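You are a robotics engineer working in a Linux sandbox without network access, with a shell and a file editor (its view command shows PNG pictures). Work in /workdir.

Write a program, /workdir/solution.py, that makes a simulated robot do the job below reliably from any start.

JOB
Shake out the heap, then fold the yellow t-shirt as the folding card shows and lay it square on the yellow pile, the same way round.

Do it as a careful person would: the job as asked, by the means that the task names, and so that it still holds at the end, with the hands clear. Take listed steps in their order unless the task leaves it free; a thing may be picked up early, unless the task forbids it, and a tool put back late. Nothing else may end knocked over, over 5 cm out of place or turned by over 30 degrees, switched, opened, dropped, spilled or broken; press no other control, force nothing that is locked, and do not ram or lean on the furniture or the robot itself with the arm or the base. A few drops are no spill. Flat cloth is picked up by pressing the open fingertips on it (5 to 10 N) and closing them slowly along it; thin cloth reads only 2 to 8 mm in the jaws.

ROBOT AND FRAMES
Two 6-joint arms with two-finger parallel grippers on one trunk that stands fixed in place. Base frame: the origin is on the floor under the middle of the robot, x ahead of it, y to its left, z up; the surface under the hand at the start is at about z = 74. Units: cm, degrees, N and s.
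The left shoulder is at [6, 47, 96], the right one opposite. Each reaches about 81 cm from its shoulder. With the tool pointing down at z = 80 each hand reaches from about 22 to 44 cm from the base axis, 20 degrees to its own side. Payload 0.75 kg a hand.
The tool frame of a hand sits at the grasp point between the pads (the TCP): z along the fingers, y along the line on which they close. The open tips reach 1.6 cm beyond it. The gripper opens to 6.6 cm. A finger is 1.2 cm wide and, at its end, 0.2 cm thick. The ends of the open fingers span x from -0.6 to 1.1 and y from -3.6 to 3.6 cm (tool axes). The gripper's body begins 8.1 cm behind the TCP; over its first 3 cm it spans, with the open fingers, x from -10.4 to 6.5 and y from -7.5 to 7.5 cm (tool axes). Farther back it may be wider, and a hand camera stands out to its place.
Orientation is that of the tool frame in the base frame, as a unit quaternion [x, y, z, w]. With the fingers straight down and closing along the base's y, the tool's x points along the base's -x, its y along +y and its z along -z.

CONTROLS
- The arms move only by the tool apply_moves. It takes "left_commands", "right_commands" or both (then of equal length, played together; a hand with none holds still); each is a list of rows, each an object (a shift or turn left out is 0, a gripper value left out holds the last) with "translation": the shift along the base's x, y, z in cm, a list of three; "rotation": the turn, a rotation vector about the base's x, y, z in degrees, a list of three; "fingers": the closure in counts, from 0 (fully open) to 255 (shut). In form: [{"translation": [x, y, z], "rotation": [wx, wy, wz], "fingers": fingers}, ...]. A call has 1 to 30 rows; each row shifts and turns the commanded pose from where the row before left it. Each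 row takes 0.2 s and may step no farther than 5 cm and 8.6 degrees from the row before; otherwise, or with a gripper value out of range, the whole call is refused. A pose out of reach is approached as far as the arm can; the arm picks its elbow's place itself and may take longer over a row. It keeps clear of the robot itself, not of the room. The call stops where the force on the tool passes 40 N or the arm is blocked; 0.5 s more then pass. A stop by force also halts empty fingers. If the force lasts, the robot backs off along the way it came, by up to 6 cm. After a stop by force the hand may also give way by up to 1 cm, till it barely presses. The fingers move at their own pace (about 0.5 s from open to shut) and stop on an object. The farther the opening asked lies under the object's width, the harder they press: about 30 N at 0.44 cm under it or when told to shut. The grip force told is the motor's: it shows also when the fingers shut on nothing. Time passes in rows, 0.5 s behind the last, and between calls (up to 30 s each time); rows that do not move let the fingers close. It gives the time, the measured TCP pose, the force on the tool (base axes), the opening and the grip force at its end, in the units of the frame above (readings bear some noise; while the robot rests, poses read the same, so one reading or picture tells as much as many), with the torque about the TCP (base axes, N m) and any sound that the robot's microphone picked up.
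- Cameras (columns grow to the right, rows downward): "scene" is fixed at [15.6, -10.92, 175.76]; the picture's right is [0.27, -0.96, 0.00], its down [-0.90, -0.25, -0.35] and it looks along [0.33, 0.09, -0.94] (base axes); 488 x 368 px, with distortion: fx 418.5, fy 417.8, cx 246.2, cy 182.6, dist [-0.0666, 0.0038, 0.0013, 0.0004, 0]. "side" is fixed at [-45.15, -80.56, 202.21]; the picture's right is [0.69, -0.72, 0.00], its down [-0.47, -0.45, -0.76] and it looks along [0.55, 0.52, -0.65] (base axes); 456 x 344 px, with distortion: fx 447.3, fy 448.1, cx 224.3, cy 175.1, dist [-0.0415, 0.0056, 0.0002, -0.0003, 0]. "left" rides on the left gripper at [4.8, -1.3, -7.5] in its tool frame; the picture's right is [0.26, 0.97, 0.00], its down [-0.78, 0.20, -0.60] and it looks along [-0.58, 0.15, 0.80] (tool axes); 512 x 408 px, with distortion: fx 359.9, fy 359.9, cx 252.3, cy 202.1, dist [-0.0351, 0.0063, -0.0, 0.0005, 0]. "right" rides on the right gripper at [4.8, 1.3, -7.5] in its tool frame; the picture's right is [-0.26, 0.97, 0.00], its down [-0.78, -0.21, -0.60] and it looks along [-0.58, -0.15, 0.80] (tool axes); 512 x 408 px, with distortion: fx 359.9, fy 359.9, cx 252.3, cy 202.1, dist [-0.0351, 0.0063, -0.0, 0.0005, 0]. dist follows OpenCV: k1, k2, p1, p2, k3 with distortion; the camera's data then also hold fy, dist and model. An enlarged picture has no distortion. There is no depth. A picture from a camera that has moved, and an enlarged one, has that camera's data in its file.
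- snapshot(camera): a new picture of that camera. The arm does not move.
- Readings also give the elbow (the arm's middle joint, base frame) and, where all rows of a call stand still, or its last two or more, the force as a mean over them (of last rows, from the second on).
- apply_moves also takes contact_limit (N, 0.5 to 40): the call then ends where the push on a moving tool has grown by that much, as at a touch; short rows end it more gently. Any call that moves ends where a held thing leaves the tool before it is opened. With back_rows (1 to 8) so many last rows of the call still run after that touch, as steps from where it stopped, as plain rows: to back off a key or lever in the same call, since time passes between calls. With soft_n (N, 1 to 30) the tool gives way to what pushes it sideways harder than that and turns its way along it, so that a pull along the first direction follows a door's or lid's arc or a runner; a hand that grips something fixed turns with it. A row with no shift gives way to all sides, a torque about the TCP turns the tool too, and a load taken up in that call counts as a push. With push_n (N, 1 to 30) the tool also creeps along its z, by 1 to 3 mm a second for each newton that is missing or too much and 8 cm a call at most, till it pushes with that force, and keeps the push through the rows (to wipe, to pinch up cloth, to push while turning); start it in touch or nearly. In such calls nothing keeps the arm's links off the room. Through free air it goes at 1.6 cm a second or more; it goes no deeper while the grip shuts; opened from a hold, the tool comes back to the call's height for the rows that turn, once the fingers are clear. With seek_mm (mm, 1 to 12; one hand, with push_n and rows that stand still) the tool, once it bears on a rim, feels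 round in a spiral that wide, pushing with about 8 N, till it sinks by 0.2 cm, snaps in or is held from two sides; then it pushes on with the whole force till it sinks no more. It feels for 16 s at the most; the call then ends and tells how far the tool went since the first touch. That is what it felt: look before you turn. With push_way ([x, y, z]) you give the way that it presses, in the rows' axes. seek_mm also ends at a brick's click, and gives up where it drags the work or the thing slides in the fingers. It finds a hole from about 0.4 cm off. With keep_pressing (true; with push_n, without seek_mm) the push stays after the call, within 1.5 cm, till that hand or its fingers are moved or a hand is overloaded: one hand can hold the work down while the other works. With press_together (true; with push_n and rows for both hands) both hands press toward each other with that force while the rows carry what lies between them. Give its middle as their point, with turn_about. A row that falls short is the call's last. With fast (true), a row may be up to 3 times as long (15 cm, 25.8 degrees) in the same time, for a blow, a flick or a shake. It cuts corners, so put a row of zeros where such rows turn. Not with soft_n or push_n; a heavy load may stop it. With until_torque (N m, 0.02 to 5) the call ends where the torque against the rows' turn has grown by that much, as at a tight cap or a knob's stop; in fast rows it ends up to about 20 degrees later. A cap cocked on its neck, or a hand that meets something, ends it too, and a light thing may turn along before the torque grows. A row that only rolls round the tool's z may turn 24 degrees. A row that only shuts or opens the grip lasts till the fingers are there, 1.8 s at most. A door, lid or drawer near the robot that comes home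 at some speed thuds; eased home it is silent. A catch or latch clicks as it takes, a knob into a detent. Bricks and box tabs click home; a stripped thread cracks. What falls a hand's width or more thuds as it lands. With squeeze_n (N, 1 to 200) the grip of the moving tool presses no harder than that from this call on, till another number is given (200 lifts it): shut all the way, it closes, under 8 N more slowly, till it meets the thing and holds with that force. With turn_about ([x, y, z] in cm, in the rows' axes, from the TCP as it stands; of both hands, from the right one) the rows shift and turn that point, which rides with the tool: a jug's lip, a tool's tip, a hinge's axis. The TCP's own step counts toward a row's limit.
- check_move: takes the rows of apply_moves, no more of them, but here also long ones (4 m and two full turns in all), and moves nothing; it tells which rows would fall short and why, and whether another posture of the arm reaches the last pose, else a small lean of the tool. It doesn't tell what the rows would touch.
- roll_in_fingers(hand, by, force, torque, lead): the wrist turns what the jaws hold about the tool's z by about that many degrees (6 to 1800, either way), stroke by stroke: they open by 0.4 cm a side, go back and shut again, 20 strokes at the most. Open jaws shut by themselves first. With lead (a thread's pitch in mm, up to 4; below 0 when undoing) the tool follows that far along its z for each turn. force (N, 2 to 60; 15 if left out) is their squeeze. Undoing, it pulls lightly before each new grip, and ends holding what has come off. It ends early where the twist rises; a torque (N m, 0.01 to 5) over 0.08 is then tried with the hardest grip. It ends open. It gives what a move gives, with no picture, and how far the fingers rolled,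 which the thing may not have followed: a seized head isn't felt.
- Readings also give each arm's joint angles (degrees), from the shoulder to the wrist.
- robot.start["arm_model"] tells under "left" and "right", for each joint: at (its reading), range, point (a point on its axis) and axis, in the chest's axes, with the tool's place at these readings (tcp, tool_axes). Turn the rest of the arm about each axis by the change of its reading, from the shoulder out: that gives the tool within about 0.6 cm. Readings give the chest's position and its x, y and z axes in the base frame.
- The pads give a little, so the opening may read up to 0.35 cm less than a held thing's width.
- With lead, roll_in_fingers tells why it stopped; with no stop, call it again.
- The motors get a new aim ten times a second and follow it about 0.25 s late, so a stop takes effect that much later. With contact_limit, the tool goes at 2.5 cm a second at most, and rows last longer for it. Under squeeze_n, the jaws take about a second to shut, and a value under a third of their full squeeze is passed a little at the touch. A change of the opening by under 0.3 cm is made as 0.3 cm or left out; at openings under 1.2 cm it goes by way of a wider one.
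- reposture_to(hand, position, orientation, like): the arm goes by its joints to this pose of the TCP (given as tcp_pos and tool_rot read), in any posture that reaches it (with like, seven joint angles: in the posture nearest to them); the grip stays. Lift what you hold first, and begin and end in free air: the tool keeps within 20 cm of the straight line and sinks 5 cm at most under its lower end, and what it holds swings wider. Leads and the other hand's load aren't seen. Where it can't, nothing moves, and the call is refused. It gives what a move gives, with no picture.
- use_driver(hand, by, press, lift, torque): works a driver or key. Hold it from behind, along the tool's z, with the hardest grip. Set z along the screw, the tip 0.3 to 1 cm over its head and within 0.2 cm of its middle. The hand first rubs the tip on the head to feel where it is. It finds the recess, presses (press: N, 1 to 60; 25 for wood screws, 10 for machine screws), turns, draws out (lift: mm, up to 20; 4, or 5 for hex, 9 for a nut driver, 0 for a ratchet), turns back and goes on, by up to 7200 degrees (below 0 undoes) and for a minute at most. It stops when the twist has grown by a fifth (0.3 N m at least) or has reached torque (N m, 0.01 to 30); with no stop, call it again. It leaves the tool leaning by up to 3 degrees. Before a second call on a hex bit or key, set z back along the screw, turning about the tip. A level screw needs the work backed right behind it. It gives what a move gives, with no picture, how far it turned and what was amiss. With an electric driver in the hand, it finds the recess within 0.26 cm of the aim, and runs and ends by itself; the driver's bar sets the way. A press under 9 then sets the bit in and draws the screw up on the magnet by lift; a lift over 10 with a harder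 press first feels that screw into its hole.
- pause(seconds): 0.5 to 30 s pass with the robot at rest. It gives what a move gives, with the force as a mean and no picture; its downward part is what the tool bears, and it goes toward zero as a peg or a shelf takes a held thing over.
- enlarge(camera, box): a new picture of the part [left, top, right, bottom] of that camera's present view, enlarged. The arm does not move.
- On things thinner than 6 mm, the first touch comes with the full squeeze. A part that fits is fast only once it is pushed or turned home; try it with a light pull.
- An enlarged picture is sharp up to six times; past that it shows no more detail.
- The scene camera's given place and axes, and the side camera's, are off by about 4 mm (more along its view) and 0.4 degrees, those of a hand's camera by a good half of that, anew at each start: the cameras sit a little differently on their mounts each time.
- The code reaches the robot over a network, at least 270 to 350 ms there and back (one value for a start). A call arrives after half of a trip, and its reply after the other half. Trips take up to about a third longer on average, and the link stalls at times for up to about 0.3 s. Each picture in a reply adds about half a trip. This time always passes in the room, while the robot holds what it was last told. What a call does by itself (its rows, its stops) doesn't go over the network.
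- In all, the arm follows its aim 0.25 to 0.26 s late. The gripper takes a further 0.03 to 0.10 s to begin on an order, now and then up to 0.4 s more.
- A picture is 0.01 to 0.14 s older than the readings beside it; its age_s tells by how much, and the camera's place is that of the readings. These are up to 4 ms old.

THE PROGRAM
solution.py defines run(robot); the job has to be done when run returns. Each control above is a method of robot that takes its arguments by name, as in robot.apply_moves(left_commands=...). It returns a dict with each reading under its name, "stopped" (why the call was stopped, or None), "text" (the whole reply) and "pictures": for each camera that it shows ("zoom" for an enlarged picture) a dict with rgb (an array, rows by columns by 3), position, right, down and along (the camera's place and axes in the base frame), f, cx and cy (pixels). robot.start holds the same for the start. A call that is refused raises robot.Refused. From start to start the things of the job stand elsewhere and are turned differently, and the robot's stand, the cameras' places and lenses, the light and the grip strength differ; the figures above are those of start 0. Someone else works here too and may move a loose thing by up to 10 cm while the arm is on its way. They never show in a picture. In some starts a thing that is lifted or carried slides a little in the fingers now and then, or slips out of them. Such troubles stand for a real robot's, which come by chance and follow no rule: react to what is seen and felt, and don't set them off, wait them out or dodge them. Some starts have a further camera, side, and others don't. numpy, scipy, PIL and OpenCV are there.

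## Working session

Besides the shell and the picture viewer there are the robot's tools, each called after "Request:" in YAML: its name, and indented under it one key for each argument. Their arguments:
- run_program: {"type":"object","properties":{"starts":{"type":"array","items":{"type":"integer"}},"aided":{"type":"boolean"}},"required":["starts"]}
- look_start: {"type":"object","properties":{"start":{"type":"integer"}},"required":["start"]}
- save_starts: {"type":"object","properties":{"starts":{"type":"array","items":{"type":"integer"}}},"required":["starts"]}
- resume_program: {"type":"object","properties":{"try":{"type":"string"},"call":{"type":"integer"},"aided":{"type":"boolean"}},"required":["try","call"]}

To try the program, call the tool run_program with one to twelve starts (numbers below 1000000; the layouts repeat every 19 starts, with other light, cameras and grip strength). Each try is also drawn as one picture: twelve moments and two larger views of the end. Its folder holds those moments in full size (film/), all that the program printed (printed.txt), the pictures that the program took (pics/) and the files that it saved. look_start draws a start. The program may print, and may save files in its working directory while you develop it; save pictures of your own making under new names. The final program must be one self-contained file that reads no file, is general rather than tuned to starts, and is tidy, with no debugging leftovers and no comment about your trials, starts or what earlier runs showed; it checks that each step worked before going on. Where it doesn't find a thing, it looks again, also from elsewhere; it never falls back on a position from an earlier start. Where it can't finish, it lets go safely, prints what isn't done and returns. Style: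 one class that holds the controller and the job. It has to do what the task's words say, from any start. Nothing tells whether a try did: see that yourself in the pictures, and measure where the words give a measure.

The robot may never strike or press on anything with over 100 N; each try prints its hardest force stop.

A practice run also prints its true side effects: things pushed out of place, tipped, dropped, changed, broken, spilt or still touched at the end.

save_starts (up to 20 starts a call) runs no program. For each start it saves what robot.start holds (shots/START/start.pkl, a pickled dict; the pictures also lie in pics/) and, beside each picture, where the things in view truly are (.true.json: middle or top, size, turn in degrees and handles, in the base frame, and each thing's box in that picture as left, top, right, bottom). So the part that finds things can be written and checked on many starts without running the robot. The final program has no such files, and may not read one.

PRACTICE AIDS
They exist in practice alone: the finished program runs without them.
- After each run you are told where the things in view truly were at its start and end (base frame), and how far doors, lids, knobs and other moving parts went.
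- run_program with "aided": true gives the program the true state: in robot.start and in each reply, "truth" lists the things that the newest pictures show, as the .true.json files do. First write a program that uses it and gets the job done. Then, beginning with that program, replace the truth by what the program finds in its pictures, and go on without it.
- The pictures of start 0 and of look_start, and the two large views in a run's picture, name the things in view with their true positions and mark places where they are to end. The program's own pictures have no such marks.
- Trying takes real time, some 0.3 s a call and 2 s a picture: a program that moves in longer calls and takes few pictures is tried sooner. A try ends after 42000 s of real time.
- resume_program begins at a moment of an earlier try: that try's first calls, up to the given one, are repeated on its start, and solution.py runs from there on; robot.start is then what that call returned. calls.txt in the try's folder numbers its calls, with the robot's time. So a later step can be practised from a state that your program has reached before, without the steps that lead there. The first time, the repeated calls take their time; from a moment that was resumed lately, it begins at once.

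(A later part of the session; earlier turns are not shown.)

```bash
cd /workdir; cat src/a_base.py
```

```text
"""Shake out a t-shirt, fold it as the card shows and lay it square on its pile.

Lengths are in cm and angles in degrees. A hand's pose is six numbers: the place
of its fingertips, the lean of its fingers (a vector in the table's plane) and
its twist (the bearing of the side that faces away from its camera).
"""
from contextlib import suppress
from functools import partial
from itertools import islice, product
from types import SimpleNamespace

import cv2
import numpy as np
from scipy import ndimage
from scipy.spatial import cKDTree
from scipy.spatial.transform import Rotation
from scipy.stats import siegelslopes

HANDS = ('left', 'right')
TABLE = 74.0
UP, RISE = np.eye(3)[2], np.eye(6)[2]
ROBOT_FRONT, DECK_EDGE = 19.4, (18.0, 82.0)
SHOULDER = {'left': np.array([6.0, 47.0, 96.0]), 'right': np.array([6.0, -47.0, 96.0])}
PARKED = {'left': (20, 62, 104), 'right': (20, -66, 104)}
UPPER_ARM, FOREARM, HAND, FINGERTIP = 30.6, 30.0, 21.6, 1.6
FULL_OPENING, PLAIN_SPEED = 6.6, 4.5
FINGERS_DOWN = Rotation.from_quat([0, 1, 0, 0])
LEANS = np.array(sorted(np.arange(-60, 130.5, 0.5), key=abs))

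# Likely errors: five joints of each arm, then the scene camera's place and direction.
ERROR_SIZES = np.r_[np.radians([1.5, 1.0, 1.0, 3.5, 2.0] * 2), [0.4] * 3, np.radians([0.4] * 3)]

# The flat shirt, as (across, toward the collar) from the middle between its sleeve tips.
HALF_OUTLINE = np.array([(0, 10.6), (5.8, 12.5), (14.7, 8.8), (21, 5), (26, 0),
                         (21, -7.8), (17, -7), (17, -35), (0, -35)])
OUTLINE = np.vstack([HALF_OUTLINE, HALF_OUTLINE[-2:0:-1] * (-1, 1)])
SLEEVE_TIP, HEM_CORNER, MID_SHOULDER = HALF_OUTLINE[4], HALF_OUTLINE[7], np.array([12, 9.9])

# A folded shirt, as (across, toward the collar) from its middle.
FOLDED_HALF = np.array([10.1, 12.2])
PRINT_BELOW_MIDDLE = 3.1
PILE_TOP = TABLE + 4.1

# Pictures are redrawn as top views on this grid.
PIXELS, FAR_LEFT, GRID_SHAPE = 5, np.array([90.0, 65.0]), (400, 680)


def expect(condition, complaint):
    if not condition:
        raise RuntimeError(complaint)


def norm(v):
    return np.linalg.norm(v, axis=-1)


def unit(v):
    return np.asarray(v, float) / np.maximum(norm(v), 1e-9)[..., None]


def heading(angle):
    return np.stack([np.cos(np.radians(angle)), np.sin(np.radians(angle))], -1)


def bearing(v):
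    return np.degrees(np.arctan2(v[1], v[0]))


def wrap(angle, period=360):
    return (angle + period / 2) % period - period / 2


def at(point, z):
    return np.array([point[0], point[1], z], float)


def axes(angle):
    """Rows: a shirt's across and collar directions, when its collar points along angle."""
    return np.array([heading(angle + 90), heading(angle)])


def place(local, frame):
    """From a shirt's own coordinates to the table's; frame is (x, y, collar bearing)."""
    return frame[:2] + np.asarray(local) @ axes(frame[2])


def local(points, frame):
    return (np.asarray(points)[..., :2] - frame[:2]) @ axes(frame[2]).T


# ---------------------------------------------------------------- arm geometry

def swing(lean):
    lean = np.asarray(lean, float)
    return Rotation.from_rotvec(np.stack([lean[..., 1], -lean[..., 0], 0 * lean[..., 0]], -1), degrees=True)


def lean_of(direction):
    return unit(direction[:2]) * np.degrees(np.arctan2(norm(direction[:2]), -direction[2]))


def orientation(pose):
    return swing(pose[3:5]) * Rotation.from_euler('z', pose[5], degrees=True) * FINGERS_DOWN


def outward(hand, point):
    return bearing(np.asarray(point)[:2] - SHOULDER[hand][:2])


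def limbs(hand, tip, direction):
    """The wrist as seen from the shoulder, and the forearm's direction."""
    wrist = tip - HAND * direction - SHOULDER[hand]
    span = norm(wrist)
    bend = np.arccos(np.clip((FOREARM ** 2 + span ** 2 - UPPER_ARM ** 2) / (2 * FOREARM * span), -1, 1))
    pitch = (np.arctan2(wrist[..., 2], norm(wrist[..., :2])) - bend)[..., None]
    return wrist, np.concatenate([unit(wrist[..., :2]) * np.cos(pitch), np.sin(pitch)], -1)


def arm_can(hand, tip, leans, stretch=57.5):
    """For each lean: the arm reaches tip, and its wrist stays bent downward."""
    direction = swing(leans).apply(-UP)
    wrist, forearm = limbs(hand, tip, direction)
    straight = (direction * forearm).sum(-1)
    downward = (np.cross(forearm, direction) * np.cross(UP, wrist)).sum(-1) > 0
    return ((norm(wrist) <= stretch) & (norm(wrist[..., :2]) > 14) & downward
            & (straight < np.cos(np.radians(15))) & (straight > -0.4))


def within_reach(hand, pose):
    """The nearest pose that the arm can take: leaning first, and only then falling short."""
    pose = np.array(pose, float)
    for _ in range(200):
        away = pose[:3] - SHOULDER[hand]
        leans = pose[3:5] + LEANS[:, None] * unit(away[:2])
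        for stretch in (57.5, 58.2, 58.8):
            possible = arm_can(hand, pose[:3], leans, stretch)
            if possible.any():
                pose[3:5] = leans[possible.argmax()]
                return pose
        pose[:2] -= 0.25 * unit(away[:2]) * np.sign(norm(away) - 45)
    return pose


def bulk(hand, pose):
    """Balls that enclose a gripper and its forearm: their middles and radii."""
    rotation = orientation(pose)
    wrist, forearm = limbs(hand, pose[:3], rotation.apply(UP))
    gripper = pose[:3] + rotation.apply([(0, 0, -11), (0, 0, -16), (-8, 0, -11.5)])
    middles = np.vstack([gripper, SHOULDER[hand] + wrist - np.array([[0], [8], [16]]) * forearm])
    return middles, np.array([6.3, 6.3, 3.2, 5, 4.5, 4.5])


def off_deck(pose):
    """How far a gripper stays from the deck that carries the arms."""
    parts = pose[:3] + orientation(pose).apply([(-8, 0, -11.5), (5, 0, -9.5), (0, 5, -11.2), (0, -5, -11.2), (0, 0, -18)])
    return (norm(np.maximum(parts[:, ::2] - DECK_EDGE, 0)) - (3.2, 2, 3.2, 3.2, 5)).min()


def clearance(one, other):
    return (norm(one[0][:, None] - other[0]) - one[1][:, None] - other[1]).min()


def kept_apart(poses):
    """Poses for both hands, with the grippers leaning away from each other as far as is needed."""
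    poses = {hand: within_reach(hand, pose) for hand, pose in poses.items()}
    for _ in range(20):
        left, right = (bulk(hand, poses[hand]) for hand in HANDS)
        if clearance(left, right) > 1.2:
            break
        apart = unit((left[0][0] - right[0][0])[:2]) + (0, 1)
        for hand, sign in zip(HANDS, (-1, 1)):
            leaned = within_reach(hand, poses[hand] + np.r_[0, 0, 0, 2 * sign * apart, 0])
            if off_deck(leaned) > 1:
                poses[hand] = leaned
    return poses


def resampled(route, where, marks=None):
    marks = np.linspace(0, 1, len(route)) if marks is None else marks
    return np.stack([np.interp(where, marks, column) for column in np.transpose(route)], -1)


def arc(start, end, height):
    """Poses from start to end along half an ellipse."""
    angle = np.linspace(0, np.pi, 13)[1:, None]
    return start + (end - start) * (1 - np.cos(angle)) / 2 + np.sin(angle) * height * RISE


def error_terms(hand, tip, direction, camera):
    """How errors of the arms' joints and of the camera's mount shift a hand in the picture, and turn it."""
    wrist, forearm = limbs(hand, tip, direction)
    level = unit(np.cross(UP, wrist))
    joint_axes = np.array([UP, level, level, forearm, unit(np.cross(forearm, direction))])
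    pivots = SHOULDER[hand] + np.array([0 * UP, 0 * UP, wrist - FOREARM * forearm, wrist, wrist])
    own = slice(5 * HANDS.index(hand), 5 * HANDS.index(hand) + 5)
    shift, turn = np.zeros((2, 3, len(ERROR_SIZES)))
    shift[:, own], turn[:, own] = np.cross(joint_axes, tip - pivots).T, joint_axes.T
    ray = tip - camera
    shift[:, 10:] = np.hstack([np.eye(3), np.cross(np.eye(3), ray).T])
    return shift[:2] - np.outer(ray[:2] / ray[2], shift[2]), turn


def fit_errors(terms, measured):
    """The most plausible errors that explain the measurements; stray ones count for little."""
    terms, measured = np.array(terms) * ERROR_SIZES / 0.12, np.array(measured) / 0.12
    weight = np.ones(len(measured))
    for _ in range(10):
        errors = np.linalg.solve(terms.T * weight @ terms + np.eye(len(ERROR_SIZES)), terms.T * weight @ measured)
        weight = 1 / (1 + ((terms @ errors - measured) / 2) ** 2)
    return errors * ERROR_SIZES


# ---------------------------------------------------------------- pictures

def to_cell(points):
    return ((FAR_LEFT - np.asarray(points)[..., :2]) * PIXELS)[..., ::-1]


def from_cell(cells):
    return FAR_LEFT - np.asarray(cells)[..., ::-1] / PIXELS


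GRID = from_cell(np.stack(np.meshgrid(np.arange(GRID_SHAPE[1]), np.arange(GRID_SHAPE[0])), -1))


def sample(image, points):
    cells = np.moveaxis(to_cell(points)[..., ::-1], -1, 0)
    return ndimage.map_coordinates(image.astype(np.float32), cells.reshape(2, -1), order=1).reshape(cells.shape[1:])


def disc(radius):
    size = 2 * round(radius * PIXELS) + 1
    return cv2.getStructuringElement(cv2.MORPH_ELLIPSE, (size, size))


def grow(mask, radius):
    return cv2.dilate(mask.astype(np.uint8), disc(radius)) > 0


def shrink(mask, radius):
    return cv2.erode(mask.astype(np.uint8), disc(radius)) > 0


def depth_in(mask):
    """Distance from the mask's border: positive inside it, negative outside."""
    inside, outside = (cv2.distanceTransform(m.astype(np.uint8), cv2.DIST_L2, 5) for m in (mask, ~mask))
    return (inside - outside - np.where(mask, 0.5, -0.5)) / PIXELS


def largest(mask):
    labels, count = ndimage.label(mask)
    return labels == 1 + np.bincount(labels.ravel())[1:].argmax() if count else mask


def border(mask):
    return mask & ~ndimage.binary_erosion(mask)


def normals(mask, points):
    """The ways out of a mask at points on its border."""
    down, right = np.gradient(ndimage.gaussian_filter(depth_in(mask), 0.8 * PIXELS))
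    return unit(np.stack([sample(down, points), sample(right, points)], -1))


def cloth_in(view):
    return ndimage.binary_fill_holes(view.yellow | grow(view.purple, 0.6) & grow(view.yellow, 6))


def project(picture, points):
    offset = np.asarray(points, float) - picture['position']
    x, y = (offset @ picture[axis] / (offset @ picture['along']) for axis in ('right', 'down'))
    if picture.get('dist') is not None:
        k1, k2, p1, p2, k3 = picture['dist']
        r2 = x * x + y * y
        gain = 1 + k1 * r2 + k2 * r2 ** 2 + k3 * r2 ** 3
        x, y = (x * gain + 2 * p1 * x * y + p2 * (r2 + 2 * x * x),
                y * gain + p1 * (r2 + 2 * y * y) + 2 * p2 * x * y)
    return np.stack([picture['f'] * x + picture['cx'], picture.get('fy', picture['f']) * y + picture['cy']], -1)


def wood_tint(green, tint, seen):
    """The table's tint at each brightness: it fades where sunlight nearly blinds the camera."""
    even = ndimage.maximum_filter(green, 7) - ndimage.minimum_filter(green, 7) < 0.13 * green
    plain = seen & even & (green > 60)
    counts = np.histogram2d(green[plain], tint[plain], [np.arange(0, 261, 4), np.arange(0.1, 0.581, 0.01)])[0]
    counts = ndimage.gaussian_filter(counts, (0.7, 1.2))
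    first, commonest = np.unravel_index(counts.argmax(), counts.shape)
    ridge = np.zeros(len(counts))
    for levels in (range(first, len(counts)), range(first, -1, -1)):
        index = commonest
        for level in levels:
            lowest = max(index - 4, 0)
            near = counts[level, lowest:index + 4]
            if near.max() > 4:
                index = lowest + near.argmax()
            ridge[level] = 0.105 + 0.01 * index
    return np.interp(green, np.arange(2, 260, 4), ndimage.gaussian_filter1d(ridge, 1))


def top_view(picture, z=TABLE + 0.4):
    """The picture as seen from straight above at height z, sorted by colour."""
    points = np.dstack([GRID, np.full(GRID_SHAPE, z)])
    pixels = project(picture, points).astype(np.float32)
    ahead = unit(points - picture['position']) @ picture['along'] > 0.6
    seen = ahead & ((pixels > 1) & (pixels < np.array(picture['rgb'].shape[1::-1]) - 2)).all(-1)
    rgb = cv2.remap(picture['rgb'], pixels[..., 0], pixels[..., 1], cv2.INTER_LINEAR, borderMode=cv2.BORDER_REPLICATE)
    red, green, blue = np.moveaxis(cv2.GaussianBlur(rgb.astype(np.float32), (0, 0), 0.9) + 2, -1, 0)
    tint = np.log(green / blue)
    excess = tint - wood_tint(green, tint, seen)
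    white = max(np.percentile(green[seen], 99.9), 215)
    warm = seen & (red > 0.97 * green)
    yellow = warm & (green > 30) & (excess > np.clip(0.0033 * (white - green), 0.035, 0.19))
    wood = warm & ~yellow & (green > 45) & (excess > -0.13) & (tint > 0.14)
    purple = seen & (tint < -0.12) & (red > 1.1 * green)
    return SimpleNamespace(rgb=rgb, green=green, seen=seen, yellow=yellow, wood=wood, purple=purple)


def find_fingertips(picture, tip, rotation):
    """Where an enlarged picture shows the end of the shut fingers, at the height of tip."""
    red, _, blue = np.moveaxis(cv2.GaussianBlur(picture['rgb'].astype(np.float32), (0, 0), 1.5) + 2, -1, 0)
    warmth, background = np.log(red / blue), np.percentile(red, 70)
    darkest = red <= np.percentile(red, 5)
    grey = (abs(warmth - np.median(warmth[darkest]) - 0.05) < 0.3) & (red < 0.72 * background)
    pixels = np.argwhere(largest(ndimage.binary_opening(grey, iterations=2)))[:, ::-1]
    if len(pixels) < 200:
        return None
    origin, behind, beside = project(picture, [tip, tip - rotation.apply(UP), tip + rotation.apply([1, 0, 0])])
    basis = np.array([origin - behind, beside - origin])
    along, across = np.linalg.solve(basis.T, (pixels - origin).T)
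    end = np.sort(along)[-10]
    across = across[abs(along - end + 0.5) < 0.08]
    if len(across) < 5 or not 1.05 < np.ptp(across) < 2.0:
        return None
    u, v = origin + np.array([end, (across.min() + across.max()) / 2 + 0.1]) @ basis
    ray = (np.array(picture['along']) + np.array(picture['right']) * (u - picture['cx']) / picture['f']
           + np.array(picture['down']) * (v - picture['cy']) / picture['f'])
    found = picture['position'] + ray * (tip[2] - picture['position'][2]) / ray[2]
    return found[:2] if norm(found - tip) < 4.5 else None


def find_front_edge(view):
    """The table's front edge, as its distance from the robot and the bearing of its normal.

    It is the clearest straight change of colour between the robot and the cloth.
    """
    red, green, blue = np.moveaxis(np.log(view.rgb + 4.0), -1, 0)
    cloth = largest(shrink(view.yellow, 1))
    angles, distances, along = np.arange(-54.0, 55.0), np.arange(16, 48, 0.25), np.arange(-50.0, 50.0)
    lines = np.array([distances[:, None, None] * heading(a) + along[:, None] * heading(a + 90) for a in angles])
    wood = sample(view.wood & shrink(view.seen, 1.5) & ~grow(cloth, 2), lines)[:, 8:] > 0.5
    change = 0
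    for shade, step in ((green, 0.3), (red - green, 0.05), (green - blue, 0.2)):
        values = sample(shade, lines)
        change += (np.clip((values[:, 6:-2] - values[:, 2:-6]) / step, -1, 1) * wood).sum(-1) ** 2
    distances = distances[4:-4]
    possible = (distances > ROBOT_FRONT) & (distances < (GRID[cloth] @ heading(angles).T).min(0, initial=40)[:, None])
    score = change * distances * possible * (change == ndimage.maximum_filter(change, (5, 9)))
    row, column = np.unravel_index(score.argmax(), score.shape)
    return distances[column], angles[row]


def find_folded(view, near=None):
    """The frame of the folded shirt whose print shows in a view at its height, or None."""
    cloth = ndimage.binary_fill_holes(view.yellow | view.purple)
    evidence = ndimage.gaussian_filter(cloth.astype(np.float32) - (~cloth & view.wood), 1.5)
    steps = np.linspace(-1, 1, 13)[:, None]
    sides = [(steps * (0, 8) + (9.8 * sign, 0), (sign, 0)) for sign in (1, -1)]
    sides += [(steps * (7.5, 0) + (0, 11.6 * sign - 0.3), (0, sign)) for sign in (1, -1)]
    rim, away = np.vstack([p for p, _ in sides]), np.repeat([d for _, d in sides], len(steps), 0)
    offsets = np.linspace(0.3, 2.1, 7)[:, None, None] * away
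    labels, count = ndimage.label(view.purple & cloth)
    best, best_score = None, 0.45
    for label in range(1, count + 1):
        spot = GRID[labels == label]
        if not 18 < len(spot) / PIXELS ** 2 < 42 or (near is not None and norm(spot.mean(0) - near[:2]) > 20):
            continue
        frames = np.array([np.r_[spot.mean(0) + PRINT_BELOW_MIDDLE * heading(a), a] for a in np.arange(-180, 180, 0.5)])
        contrast = sample(evidence, np.array([[place(rim - offsets, f), place(rim + offsets, f)] for f in frames]))
        score = ndimage.gaussian_filter1d((contrast[:, 0] - contrast[:, 1]).mean((1, 2)) / 2, 3, mode='wrap')
        if score.max() > best_score:
            best, best_score = frames[score.argmax()], score.max()
    return best


def register(points, outline, frame, hold_turn=0.0):
    """Fit a frame so that the points lie on the outline. Returns it and the points' distances."""
    tree, frame = cKDTree(outline), np.array(frame, float)
    for scale in np.geomspace(4, 0.7, 60):
        own = local(points, frame)
        distance, nearest = tree.query(own)
        weight = 1 / (1 + (distance / scale) ** 2)
        weight /= weight.sum()
        here, there = own - weight @ own, outline[nearest] - weight @ outline[nearest]
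        turn = np.arctan2(weight @ (here[:, 0] * there[:, 1] - here[:, 1] * there[:, 0]),
                          weight @ (here * there).sum(-1) + hold_turn)
        middle = place(weight @ own, frame)
        frame[2] += np.degrees(turn)
        frame[:2] = middle - (weight @ outline[nearest]) @ axes(frame[2])
    return frame, distance


def match(view, outline, outward_ways, guess):
    """The frame near a guess in which a view has cloth just inside an outline and table just outside it."""
    cloth, table = (ndimage.gaussian_filter(mask.astype(np.float32), 1.2) for mask in (view.yellow, view.wood))
    shifts = np.stack(np.meshgrid(np.arange(-3, 3.1, 0.3), np.arange(-7, 7.1, 0.3)), -1).reshape(-1, 2)
    best, best_score = guess, 0.25 * len(outline)
    for turn in np.arange(-8, 8.1, 2):
        frame = guess + (0, 0, turn)
        inside, outside = (place(outline + side * outward_ways, frame) + shifts[:, None] for side in (-0.5, 0.5))
        score = (sample(cloth, inside) * sample(table, outside)).sum(-1)
        if score.max() > best_score:
            best, best_score = frame + np.r_[shifts[score.argmax()], 0], score.max()
    return best


def traced(polygon, step=0.2):
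    """Points all along a closed polygon."""
    return np.vstack([np.linspace(a, b, int(norm(b - a) / step) + 1, endpoint=False)
                      for a, b in zip(polygon, np.roll(polygon, -1, 0))])


def furthest(points, direction):
    """The corner of a set of points that lies furthest in a direction."""
    reach = points @ unit(direction)
    return points[reach > reach.max() - 0.25].mean(0)


def loose_corner(shirt):
    """The far corner of the part that sticks out furthest from the body of the cloth."""
    radius = min(5.0, 0.8 * depth_in(shirt).max())
    body = largest(grow(shrink(shirt, radius), radius))
    length = -depth_in(body) * shirt
    end = GRID.reshape(-1, 2)[length.argmax()]
    part = shirt & (length > 0.4 * length.max()) & (norm(GRID - end) < 9)
    return furthest(GRID[part], unit(end - GRID[body].mean(0)) + (0.9, 0))


def half_spans(frame):
    """How far a folded shirt reaches from its middle along the table's x and y."""
    return FOLDED_HALF @ abs(axes(frame[2]))


def after_push(frame, way, length, turn):
    """Where a folded shirt gets to if it is pushed along the bearing way while it turns steadily."""
    return frame + np.r_[length * heading(way + turn / 2), turn]


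def pile_distance(one, other):
    return norm(one[:2] - other[:2]) + 0.12 * abs(wrap(one[2] - other[2]))
```

```bash
cd /workdir; sed -n 1,400p src/b_job.py
```

```text
class ShirtFolder:
    """The controller and the job."""

    def __init__(self, robot):
        self.robot, self.state = robot, robot.start
        self.scene = robot.start['pictures']['scene']
        self.errors = np.zeros(len(ERROR_SIZES))
        self.aim, self.sent, self.held = {}, {}, set()
        self.view = self.shirt = self.rim = self.free = self.edge = self.right_limit = None
        self.frame = self.pile = None
        self.pile_top, self.pile_was = PILE_TOP, []
        for hand in HANDS:
            self.resync(hand)

    # ------------------------------------------------------------ moving

    def call(self, control, **arguments):
        reply = getattr(self.robot, control)(**arguments)
        if 'left_tcp_pos' in reply:
            self.state = reply
        return reply

    def reading(self, hand):
        rotation = Rotation.from_quat(self.state[hand + '_tool_rot'])
        direction = rotation.apply(UP)
        tip, lean = self.state[hand + '_tcp_pos'] + FINGERTIP * direction, lean_of(direction)
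        twist = bearing((swing(lean).inv() * rotation).apply([-1, 0, 0]))
        return np.r_[tip, lean, outward(hand, tip) + wrap(twist - outward(hand, tip))]

    def width(self, hand):
        return self.state[hand + '_gripper_width']

    def error(self, hand, pose):
        """What a pose that the motors read lacks, to be the pose that the scene camera sees."""
        direction = swing(pose[3:5]).apply(-UP)
        shift, turn = error_terms(hand, pose[:3], direction, self.scene['position'])
        turned = Rotation.from_rotvec(turn @ self.errors).apply(direction)
        return np.r_[shift @ self.errors, 0, lean_of(turned) - pose[3:5], 0]

    def where(self, hand):
        return self.reading(hand) + self.error(hand, self.reading(hand))

    def for_motors(self, hand, pose):
        return within_reach(hand, pose - self.error(hand, within_reach(hand, pose)))

    def resync(self, hand):
        self.sent[hand], self.aim[hand] = self.reading(hand), self.where(hand)

    def lag(self, hand):
        """How far the soft arm trails its command."""
        return np.r_[np.clip(self.sent[hand] - self.reading(hand), -2.2, 2.2)[:3], 0, 0, 0]

    def gap(self):
        return norm((self.where('left') - self.where('right'))[:3])

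    def raised(self, hands, height):
        return {hand: self.aim[hand] + height * RISE for hand in hands}

    def carrying(self, hand, point, lean=(0, 0), twist=None):
        """A pose at point, twisted as asked or as now, as far as that is easy on the wrist."""
        twist = self.aim[hand][5] if twist is None else twist
        return np.r_[point, lean, np.clip(twist, outward(hand, point) - 150, outward(hand, point) + 150)]

    def rows(self, leg, hands, speed):
        """Rows for one leg: it may name poses for hands, an opening and a least number of rows."""
        routes = {hand: np.vstack([self.aim[hand], leg.get(hand, self.aim[hand])]) for hand in hands}
        count = max(len(route) + int(norm(np.diff(route * (3, 3, 3, 1, 1, 1), axis=0)).sum() / 6)
                    for route in routes.values())
        paths = {hand: np.array([self.sent[hand]] + [self.for_motors(hand, pose) if hand in leg else self.sent[hand]
                                                     for pose in resampled(route, np.linspace(0, 1, count)[1:])])
                 for hand, route in routes.items()}
        steps = np.diff(list(paths.values()), axis=1)
        turns = (norm(steps[..., 3:5]) + abs(steps[..., 5])) / (21 if speed > PLAIN_SPEED else 7.5)
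        effort = np.r_[0, np.cumsum(np.maximum(norm(steps[..., :3]) / speed, turns).max(0) + 1e-6)]
        marks = np.linspace(0, effort[-1], 1 + max(int(np.ceil(effort[-1])), leg.get('rows', 1)))
        rows = {}
        for hand in hands:
            poses = resampled(paths[hand], marks, effort)
            turned = Rotation.concatenate([orientation(pose) for pose in poses])
            shifts = np.diff(poses[:, :3] - FINGERTIP * turned.apply(UP), axis=0)
            rotations = (turned[1:] * turned[:-1].inv()).as_rotvec(degrees=True)
            rows[hand] = [{'translation': shift.tolist(), 'rotation': rotation.tolist()}
                          for shift, rotation in zip(shifts, rotations)]
            if 'opening' in leg:
                opening = leg['opening'][hand] if isinstance(leg['opening'], dict) else leg['opening']
                rows[hand][0]['fingers'] = round(255 * (1 - opening / FULL_OPENING))
            self.aim[hand], self.sent[hand] = routes[hand][-1], poses[-1]
        return rows

    def move(self, *legs, speed=PLAIN_SPEED, **options):
        """Play legs one after another; speed is in cm a row. Raises if stopped or if a grip is lost."""
        hands = [hand for hand in HANDS if any(hand in leg for leg in legs)]
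        parts = [self.rows(leg, hands, leg.get('speed', speed)) for leg in legs]
        rows = {hand + '_commands': [row for part in parts for row in part[hand]] for hand in hands}
        if max(leg.get('speed', speed) for leg in legs) > PLAIN_SPEED:
            options['fast'] = True
        for first in range(0, len(rows[hands[0] + '_commands']), 30):
            self.call('apply_moves', **{name: some[first:first + 30] for name, some in rows.items()}, **options)
            if self.state['stopped']:
                break
        astray = [hand for hand in hands if norm((self.sent[hand] - self.reading(hand))[:3]) > 4.5]
        for hand in hands if self.state['stopped'] else astray:
            self.resync(hand)
        emptied = {hand for hand in self.held if self.width(hand) < 0.02}
        self.held -= emptied
        expect(not emptied, 'the shirt slipped from the fingers')
        expect(not self.state['stopped'], f"a move was stopped ({self.state['stopped']})")
        expect(not astray, 'a hand did not get where it was sent')

    def follow(self, stages, **options):
        """Take both hands through a list of poses for the two."""
        self.move({hand: [poses[hand] for poses in stages] for hand in HANDS}, **options)

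    def park(self, *hands):
        hands = hands or HANDS
        self.move({hand: self.aim[hand] + max(88 - self.aim[hand][2], 0) * RISE for hand in hands},
                  {hand: np.r_[PARKED[hand], 0, 0, outward(hand, PARKED[hand])] for hand in hands}, speed=12)

    def press(self, force, down, *legs):
        """Press the fingertips down from the given poses, and keep them pressed through the legs."""
        self.move(down, {'rows': 4}, *legs, push_n=force, push_way=[0, 0, -1], squeeze_n=60)
        for hand in down:
            self.sent[hand][2] = self.aim[hand][2] = self.reading(hand)[2] - 0.6

    def let_go(self, *hands):
        """Open the hands, draw them back along their fingers and take them out of the view."""
        self.held -= set(hands)
        back = {hand: self.aim[hand] + np.r_[swing(self.aim[hand][3:5]).apply(5.5 * UP), 0, 0, 0] for hand in hands}
        self.move({'opening': 3.2, 'rows': 2}, back, {hand: pose + 4 * RISE for hand, pose in back.items()}, speed=3)
        self.park(*hands)

    def smooth_and_let_go(self):
        """Open the fingers along the table, which undoes their pinch, and take the hands away."""
        self.held.clear()
        self.press(3, {hand: self.aim[hand] + self.lag(hand) - 0.5 * RISE for hand in HANDS}, {'opening': 4.5})
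        self.let_go(*HANDS)

    def shake(self, *hands):
        down, up = self.raised(hands, -12), self.raised(hands, 0)
        self.move(down, {}, up, {}, down, {}, up, {}, speed=14)

    # ------------------------------------------------------------ looking

    def snapshot(self, camera):
        return self.call('snapshot', camera=camera)['pictures'][camera]

    def look(self):
        """Find the pile, the shirt, and the part of the shirt's rim that shows against the table."""
        self.scene = self.snapshot('scene')
        self.view = view = top_view(self.scene)
        if 'left' not in self.held:
            pile = find_folded(top_view(self.scene, self.pile_top), self.pile)
            self.pile = self.pile if pile is None else pile
        cloth = cloth_in(view) & (GRID[..., 0] > ROBOT_FRONT)
        dark = view.green < 0.6 * ndimage.maximum_filter(view.green, 5 * PIXELS)
        hidden = grow(shrink(~cloth & (dark | ~view.wood), 0.4), 1.2)
        for z in (TABLE, self.pile_top) if self.pile is not None else ():
            camera = np.array(self.scene['position'])
            spots = camera[:2] + (GRID - camera[:2]) * (camera[2] - z) / (camera[2] - TABLE)
            cover = (abs(local(spots, self.pile)) < FOLDED_HALF + 0.8).all(-1)
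            cloth, hidden = cloth & ~cover, hidden | grow(cover, 0.6)
        self.shirt = grow(largest(shrink(cloth, 0.6)), 1.0) & cloth
        self.rim = GRID[border(self.shirt) & ~hidden]

    def find_shirt(self):
        for _ in range(3):
            self.look()
            if self.shirt.sum() > 100 * PIXELS ** 2:
                return
        raise RuntimeError('the shirt is not to be seen')

    def survey(self):
        """Find the pile and the free part of the table, and learn where the hands truly are."""
        self.park()
        self.find_shirt()
        if self.pile is None:
            raise RuntimeError('the yellow pile is not to be seen')
        self.edge, turn = find_front_edge(self.view)
        if abs(turn) > 15:
            raise RuntimeError('the table does not lie in reach of both hands')
        self.free = self.view.wood | self.view.yellow | self.view.purple
        self.right_limit = self.find_right_limit()
        self.calibrate()
        if not sample(self.view.seen, [(self.edge + 8, self.right_limit - 4), (50, self.right_limit - 4)]).all():
            for y in (-25, -40, -55):
                self.move({'right': np.r_[24, y, 102, -15, 0, 0], 'opening': 0}, {}, speed=10)
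                self.free |= self.view_from_hand('right').wood & ~shrink(self.view.seen, 1)
            self.right_limit = self.find_right_limit()
            self.park('right')

    def view_from_hand(self, hand):
        picture, pose = dict(self.snapshot(hand)), self.reading(hand)
        error = self.error(hand, pose)
        turn = orientation(pose + error) * orientation(pose).inv()
        picture['position'] = pose[:3] + error[:3] + turn.apply(picture['position'] - pose[:3])
        for axis in ('right', 'down', 'along'):
            picture[axis] = turn.apply(picture[axis])
        return top_view(picture)

    def obstacles(self):
        return GRID[grow(shrink(~self.free, 1.0), 1.0) & (GRID[..., 0] > self.edge + 4)]

    def find_right_limit(self):
        x, y = self.obstacles().T
        return y[(x < 54) & (y < min(-10, GRID[self.shirt][:, 1].min() - 2))].max(initial=-65)

    def far_limit(self, right, left):
        """Where the free table ends, ahead of the robot, between two values of y."""
        x, y = self.obstacles().T
        return x[(x > 52) & (y > right) & (y < left)].min(initial=90)

    def pile_side(self):
        return self.pile[1] - half_spans(self.pile)[1] - 0.7

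    def showing_poses(self, hand):
        """Varied poses in which the scene camera sees the fingertips from the side, over the table."""
        random, camera = np.random.default_rng(0), np.array(self.scene['position'])
        side = 1 if hand == 'left' else -1
        low, high = np.array([33, -15, 88]), np.array([min(52, self.far_limit(-20, 30) - 12), 32, 92])
        backdrop = shrink(ndimage.binary_fill_holes(self.free) & (GRID[..., 0] > self.edge), 3)
        for _ in range(6000):
            tip = random.uniform(low, high) * (1, side, 1)
            lean = random.uniform(15, 55) * heading(random.uniform(0, 360))
            pose = np.r_[tip, lean, outward(hand, tip) + random.uniform(-50, 50)]
            sight = orientation(pose).inv().apply(unit(camera - tip))
            if (abs(sight[1]) > 0.7 and -0.6 < sight[0] < 0.2 and arm_can(hand, tip, lean[None])[0]
                    and sample(backdrop, camera + (tip - camera) * (camera[2] - TABLE) / (camera[2] - tip[2])) > 0.5):
                yield pose

    def calibrate(self):
        """Fit the arms' errors to where the scene camera sees the fingertips."""
        terms, measured = [], []
        for hand in HANDS:
            wanted = len(measured) + 2 * 11
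            for pose in islice(self.showing_poses(hand), 25):
                self.move({hand: pose, 'opening': 0}, {}, speed=10)
                tip, rotation = self.reading(hand)[:3], orientation(self.reading(hand))
                pixels = project(self.scene, tip + 6 * np.array([(1, 0, 0), (-1, 0, 0), (0, 1, 0), (0, -1, 0)]))
                box = np.clip([pixels.min(0), pixels.max(0)], 0, self.scene['rgb'].shape[1::-1]).astype(int)
                picture = self.call('enlarge', camera='scene', box=box.ravel().tolist())['pictures']['zoom']
                seen = find_fingertips(picture, tip, rotation)
                if seen is not None:
                    terms.extend(error_terms(hand, tip, rotation.apply(UP), self.scene['position'])[0])
                    measured.extend(seen - tip[:2])
                if len(measured) == wanted:
                    break
            self.park(hand)
        if measured:
            self.errors = fit_errors(terms, measured)
        for hand in HANDS:
            self.aim[hand] = self.sent[hand] + self.error(hand, self.sent[hand])

    # ------------------------------------------------------------ gripping cloth

    def grip(self, hand, cost, pose, opening, sweep=(0, 0)):
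        return SimpleNamespace(cost=cost, pose=pose, bulk=bulk(hand, pose), opening=opening, sweep=np.r_[sweep, 0, 0, 0, 0])

    def corner_grips(self, hand, corner, deeper=0.0, opening=3.5):
        """Pinches near a corner, with both fingertips level on the cloth."""
        depth, leans = depth_in(self.shirt) - deeper, np.arange(-10, 47, 2.0)
        spots = GRID[(norm(GRID - corner) < 5.5 + 2 * deeper) & (depth >= 1.2) & (GRID[..., 0] > self.edge + 1.2)][::2]
        error = self.error(hand, within_reach(hand, np.r_[corner, TABLE, 0, 0, 0]))[:3]
        for turn in np.arange(-96, 101, 8.0):
            twist = outward(hand, corner) + turn
            jaw = heading(twist + 90) * opening / 2
            fit = spots[np.minimum(sample(depth, spots + jaw), sample(depth, spots - jaw)) >= 0.6]
            tips = np.column_stack([fit, np.full(len(fit), TABLE)])
            cost = norm(fit - corner)[:, None] + 0.02 * abs(leans) + 0.003 * abs(turn)
            cost[~arm_can(hand, tips[:, None] - error, leans[:, None] * heading(twist), 58.2)] = np.inf
            if np.isfinite(cost).any():
                spot, lean = np.unravel_index(cost.argmin(), cost.shape)
                pose = np.r_[tips[spot], leans[lean] * heading(twist), twist]
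                if off_deck(pose) > 1:
                    yield self.grip(hand, cost.min(), pose, opening)

    def edge_grips(self, hand, spot, outer, opening, tilt, leeway=(-30, 30), most_turn=115, sweeps=True):
        """Pinches in which one finger stays on a spot, while the other comes from the bearing outer.

        That one is lower by tilt, runs along the table and sweeps the cloth's edge up against the first.
        """
        tip, leans = at(spot, TABLE), np.arange(-26, 47, 2.0)
        true_tip = tip - self.error(hand, within_reach(hand, np.r_[tip, 0, 0, 0]))[:3]
        for turn in np.arange(-most_turn, most_turn + 1, 3.0):
            twist = outward(hand, spot) + turn
            askew = wrap(twist + 90 - outer, 180)
            way = heading(outer + askew)
            vectors = leans[:, None] * heading(twist) - tilt * way
            cost = (leans / 30) ** 2 + 0.001 * abs(turn) + (askew / 25) ** 2
            possible = np.flatnonzero(arm_can(hand, true_tip, vectors, 58.2) & (leeway[0] <= askew <= leeway[1])
                                      & arm_can(hand, true_tip + at(way * opening / 2, 0), vectors, 58.4))
            for index in possible[cost[possible].argsort()][::3]:
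                pose = np.r_[tip, vectors[index], twist]
                if min(off_deck(pose), off_deck(pose + np.r_[way * opening / 2, 0, 0, 0, 0])) > 1:
                    yield self.grip(hand, cost[index], pose, opening, way * sweeps)

    def choose(self, options):
        """The best of the free hands' grips that keep the arms apart, or None."""
        hands = [hand for hand in options if hand not in self.held]
        holding = [bulk(hand, self.aim[hand]) for hand in self.held]
        for grips in sorted(product(*(options[hand] for hand in hands)), key=lambda some: sum(grip.cost for grip in some)):
            arms = holding + [grip.bulk for grip in grips]
            if len(arms) < 2 or clearance(*arms) > 0.5:
                return dict(zip(hands, grips))
        return None

    def pinch(self, grips, force, thickness):
        """Press the open fingertips on the cloth and close them along it."""
        def above(height):
            return {hand: grip.pose + grip.opening / 2 * grip.sweep + height * RISE for hand, grip in grips.items()}

        def stroke(share):
            return {'opening': {hand: max(grip.opening * (1 - share), 1.3) * (share < 1) for hand, grip in grips.items()},
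                    **{hand: down[hand] - (min(share + 0.2, 1) * grip.opening / 2 + 0.08 * force) * grip.sweep
                       for hand, grip in grips.items()}}

        self.move({**above(12), 'opening': {hand: grip.opening for hand, grip in grips.items()}, 'speed': 12}, {},
                  {**above(1.8 + thickness), 'speed': 3.5})
        down = {hand: self.aim[hand] + self.lag(hand) - 1.4 * RISE for hand in grips}
        shares = (0.2, 0.45, 0.7, 1) if any(grip.sweep.any() for grip in grips.values()) else ()
        self.press(force, down, *map(stroke, shares), {'opening': 0})

    def take(self, options, force=7, thickness=0.3, least=0.15):
        """Pinch the cloth till the fingers read the least width; after a miss, look again and reach further in."""
        for deeper in (0, 0.4, 0.8, 1.2):
            grips = self.choose(options(deeper))
            expect(grips, 'a part of the shirt is out of reach')
            self.pinch(grips, force, thickness)
            self.held |= {hand for hand in grips if least < self.width(hand) < 2.2}
            missed = [hand for hand in grips if hand not in self.held]
            if not missed:
                return
            self.let_go(*missed)
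            self.find_shirt()
        raise RuntimeError('the fingers did not catch the cloth')

    def take_corner(self, hand, direction=None):
        """Take the corner that lies furthest in a direction, or else the one that sticks out most."""
        def options(deeper):
            corner = loose_corner(self.shirt) if direction is None else furthest(GRID[self.shirt], direction)
            return {hand: self.corner_grips(hand, corner, deeper)}

        self.take(options, force=6)

    # ------------------------------------------------------------ shaking out

    def shake_out(self):
        """Go from corner to corner until the hands hold one side of the shirt, and spread it out by that."""
        self.take_loose_corner()
        for _ in range(3):
            self.hang_and_trail()
            self.take_corner('left', (-0.2, 1))
            self.hang_and_drape()
            span = GRID[self.shirt][:, 1].min(), self.where('left')[1]
            self.take_corner('right', heading(35))
            holds_one_side = self.where('right')[1] > np.average(span, weights=(0.55, 0.45))
            if holds_one_side:
                self.spread_out()
                return
            self.move({'left': self.carrying('left', at(self.aim['left'][:2] + (6, 0), TABLE + 2))})
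            self.let_go('left')
        raise RuntimeError('the shirt did not come to lie open')

    def take_loose_corner(self):
        """Take a corner of the heap with the right hand; the left one fetches it if it is too far for that."""
        self.find_shirt()
        corner = loose_corner(self.shirt)
        if any(norm(grip.pose[:2] - corner) < 3.3 for grip in self.corner_grips('right', corner)):
            self.take_corner('right')
            return
        self.take_corner('left')
        self.lay_aside()
        self.find_shirt()
        self.take_corner('right', (0, 1))

    def lay_aside(self):
        """Lay what is held on the free part of the table, with the held part to the left, and let go."""
        hands, x = sorted(self.held), max(38, self.edge + 12)
        places = {'left': -6, 'right': -24} if len(hands) == 2 else {hands[0]: -14}

        def over(z, onward=0):
            return {hand: self.carrying(hand, (x, places[hand] + onward, z)) for hand in hands}

        self.move({**self.raised(hands, 8), 'speed': 4}, over(115, 19), over(115), over(94),
                  {**over(TABLE + 2, min(self.pile_side() - 5, 3) - max(places.values())), 'speed': 4}, speed=7)
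        self.let_go(*hands)

    def hang_and_trail(self):
        """Shake the shirt by one corner, then trail it over the table so that its lowest corner lies free."""
        x, first = max(40, self.edge + 14), min(self.pile_side() - 4, 10)
        last = max(first - 50, self.right_limit + 3)
        self.move({**self.raised(['right'], 8), 'speed': 4}, {'right': self.carrying('right', (41, -15, 142))}, speed=10)
        self.shake('right')
        self.move({'right': self.carrying('right', (x, first, 132)), 'speed': 7}, {},
                  {'right': self.carrying('right', (x, first, 125))},
                  {'right': self.carrying('right', (x, last, TABLE + 65 - first + last))})
        self.find_shirt()

    def hang_and_drape(self):
```

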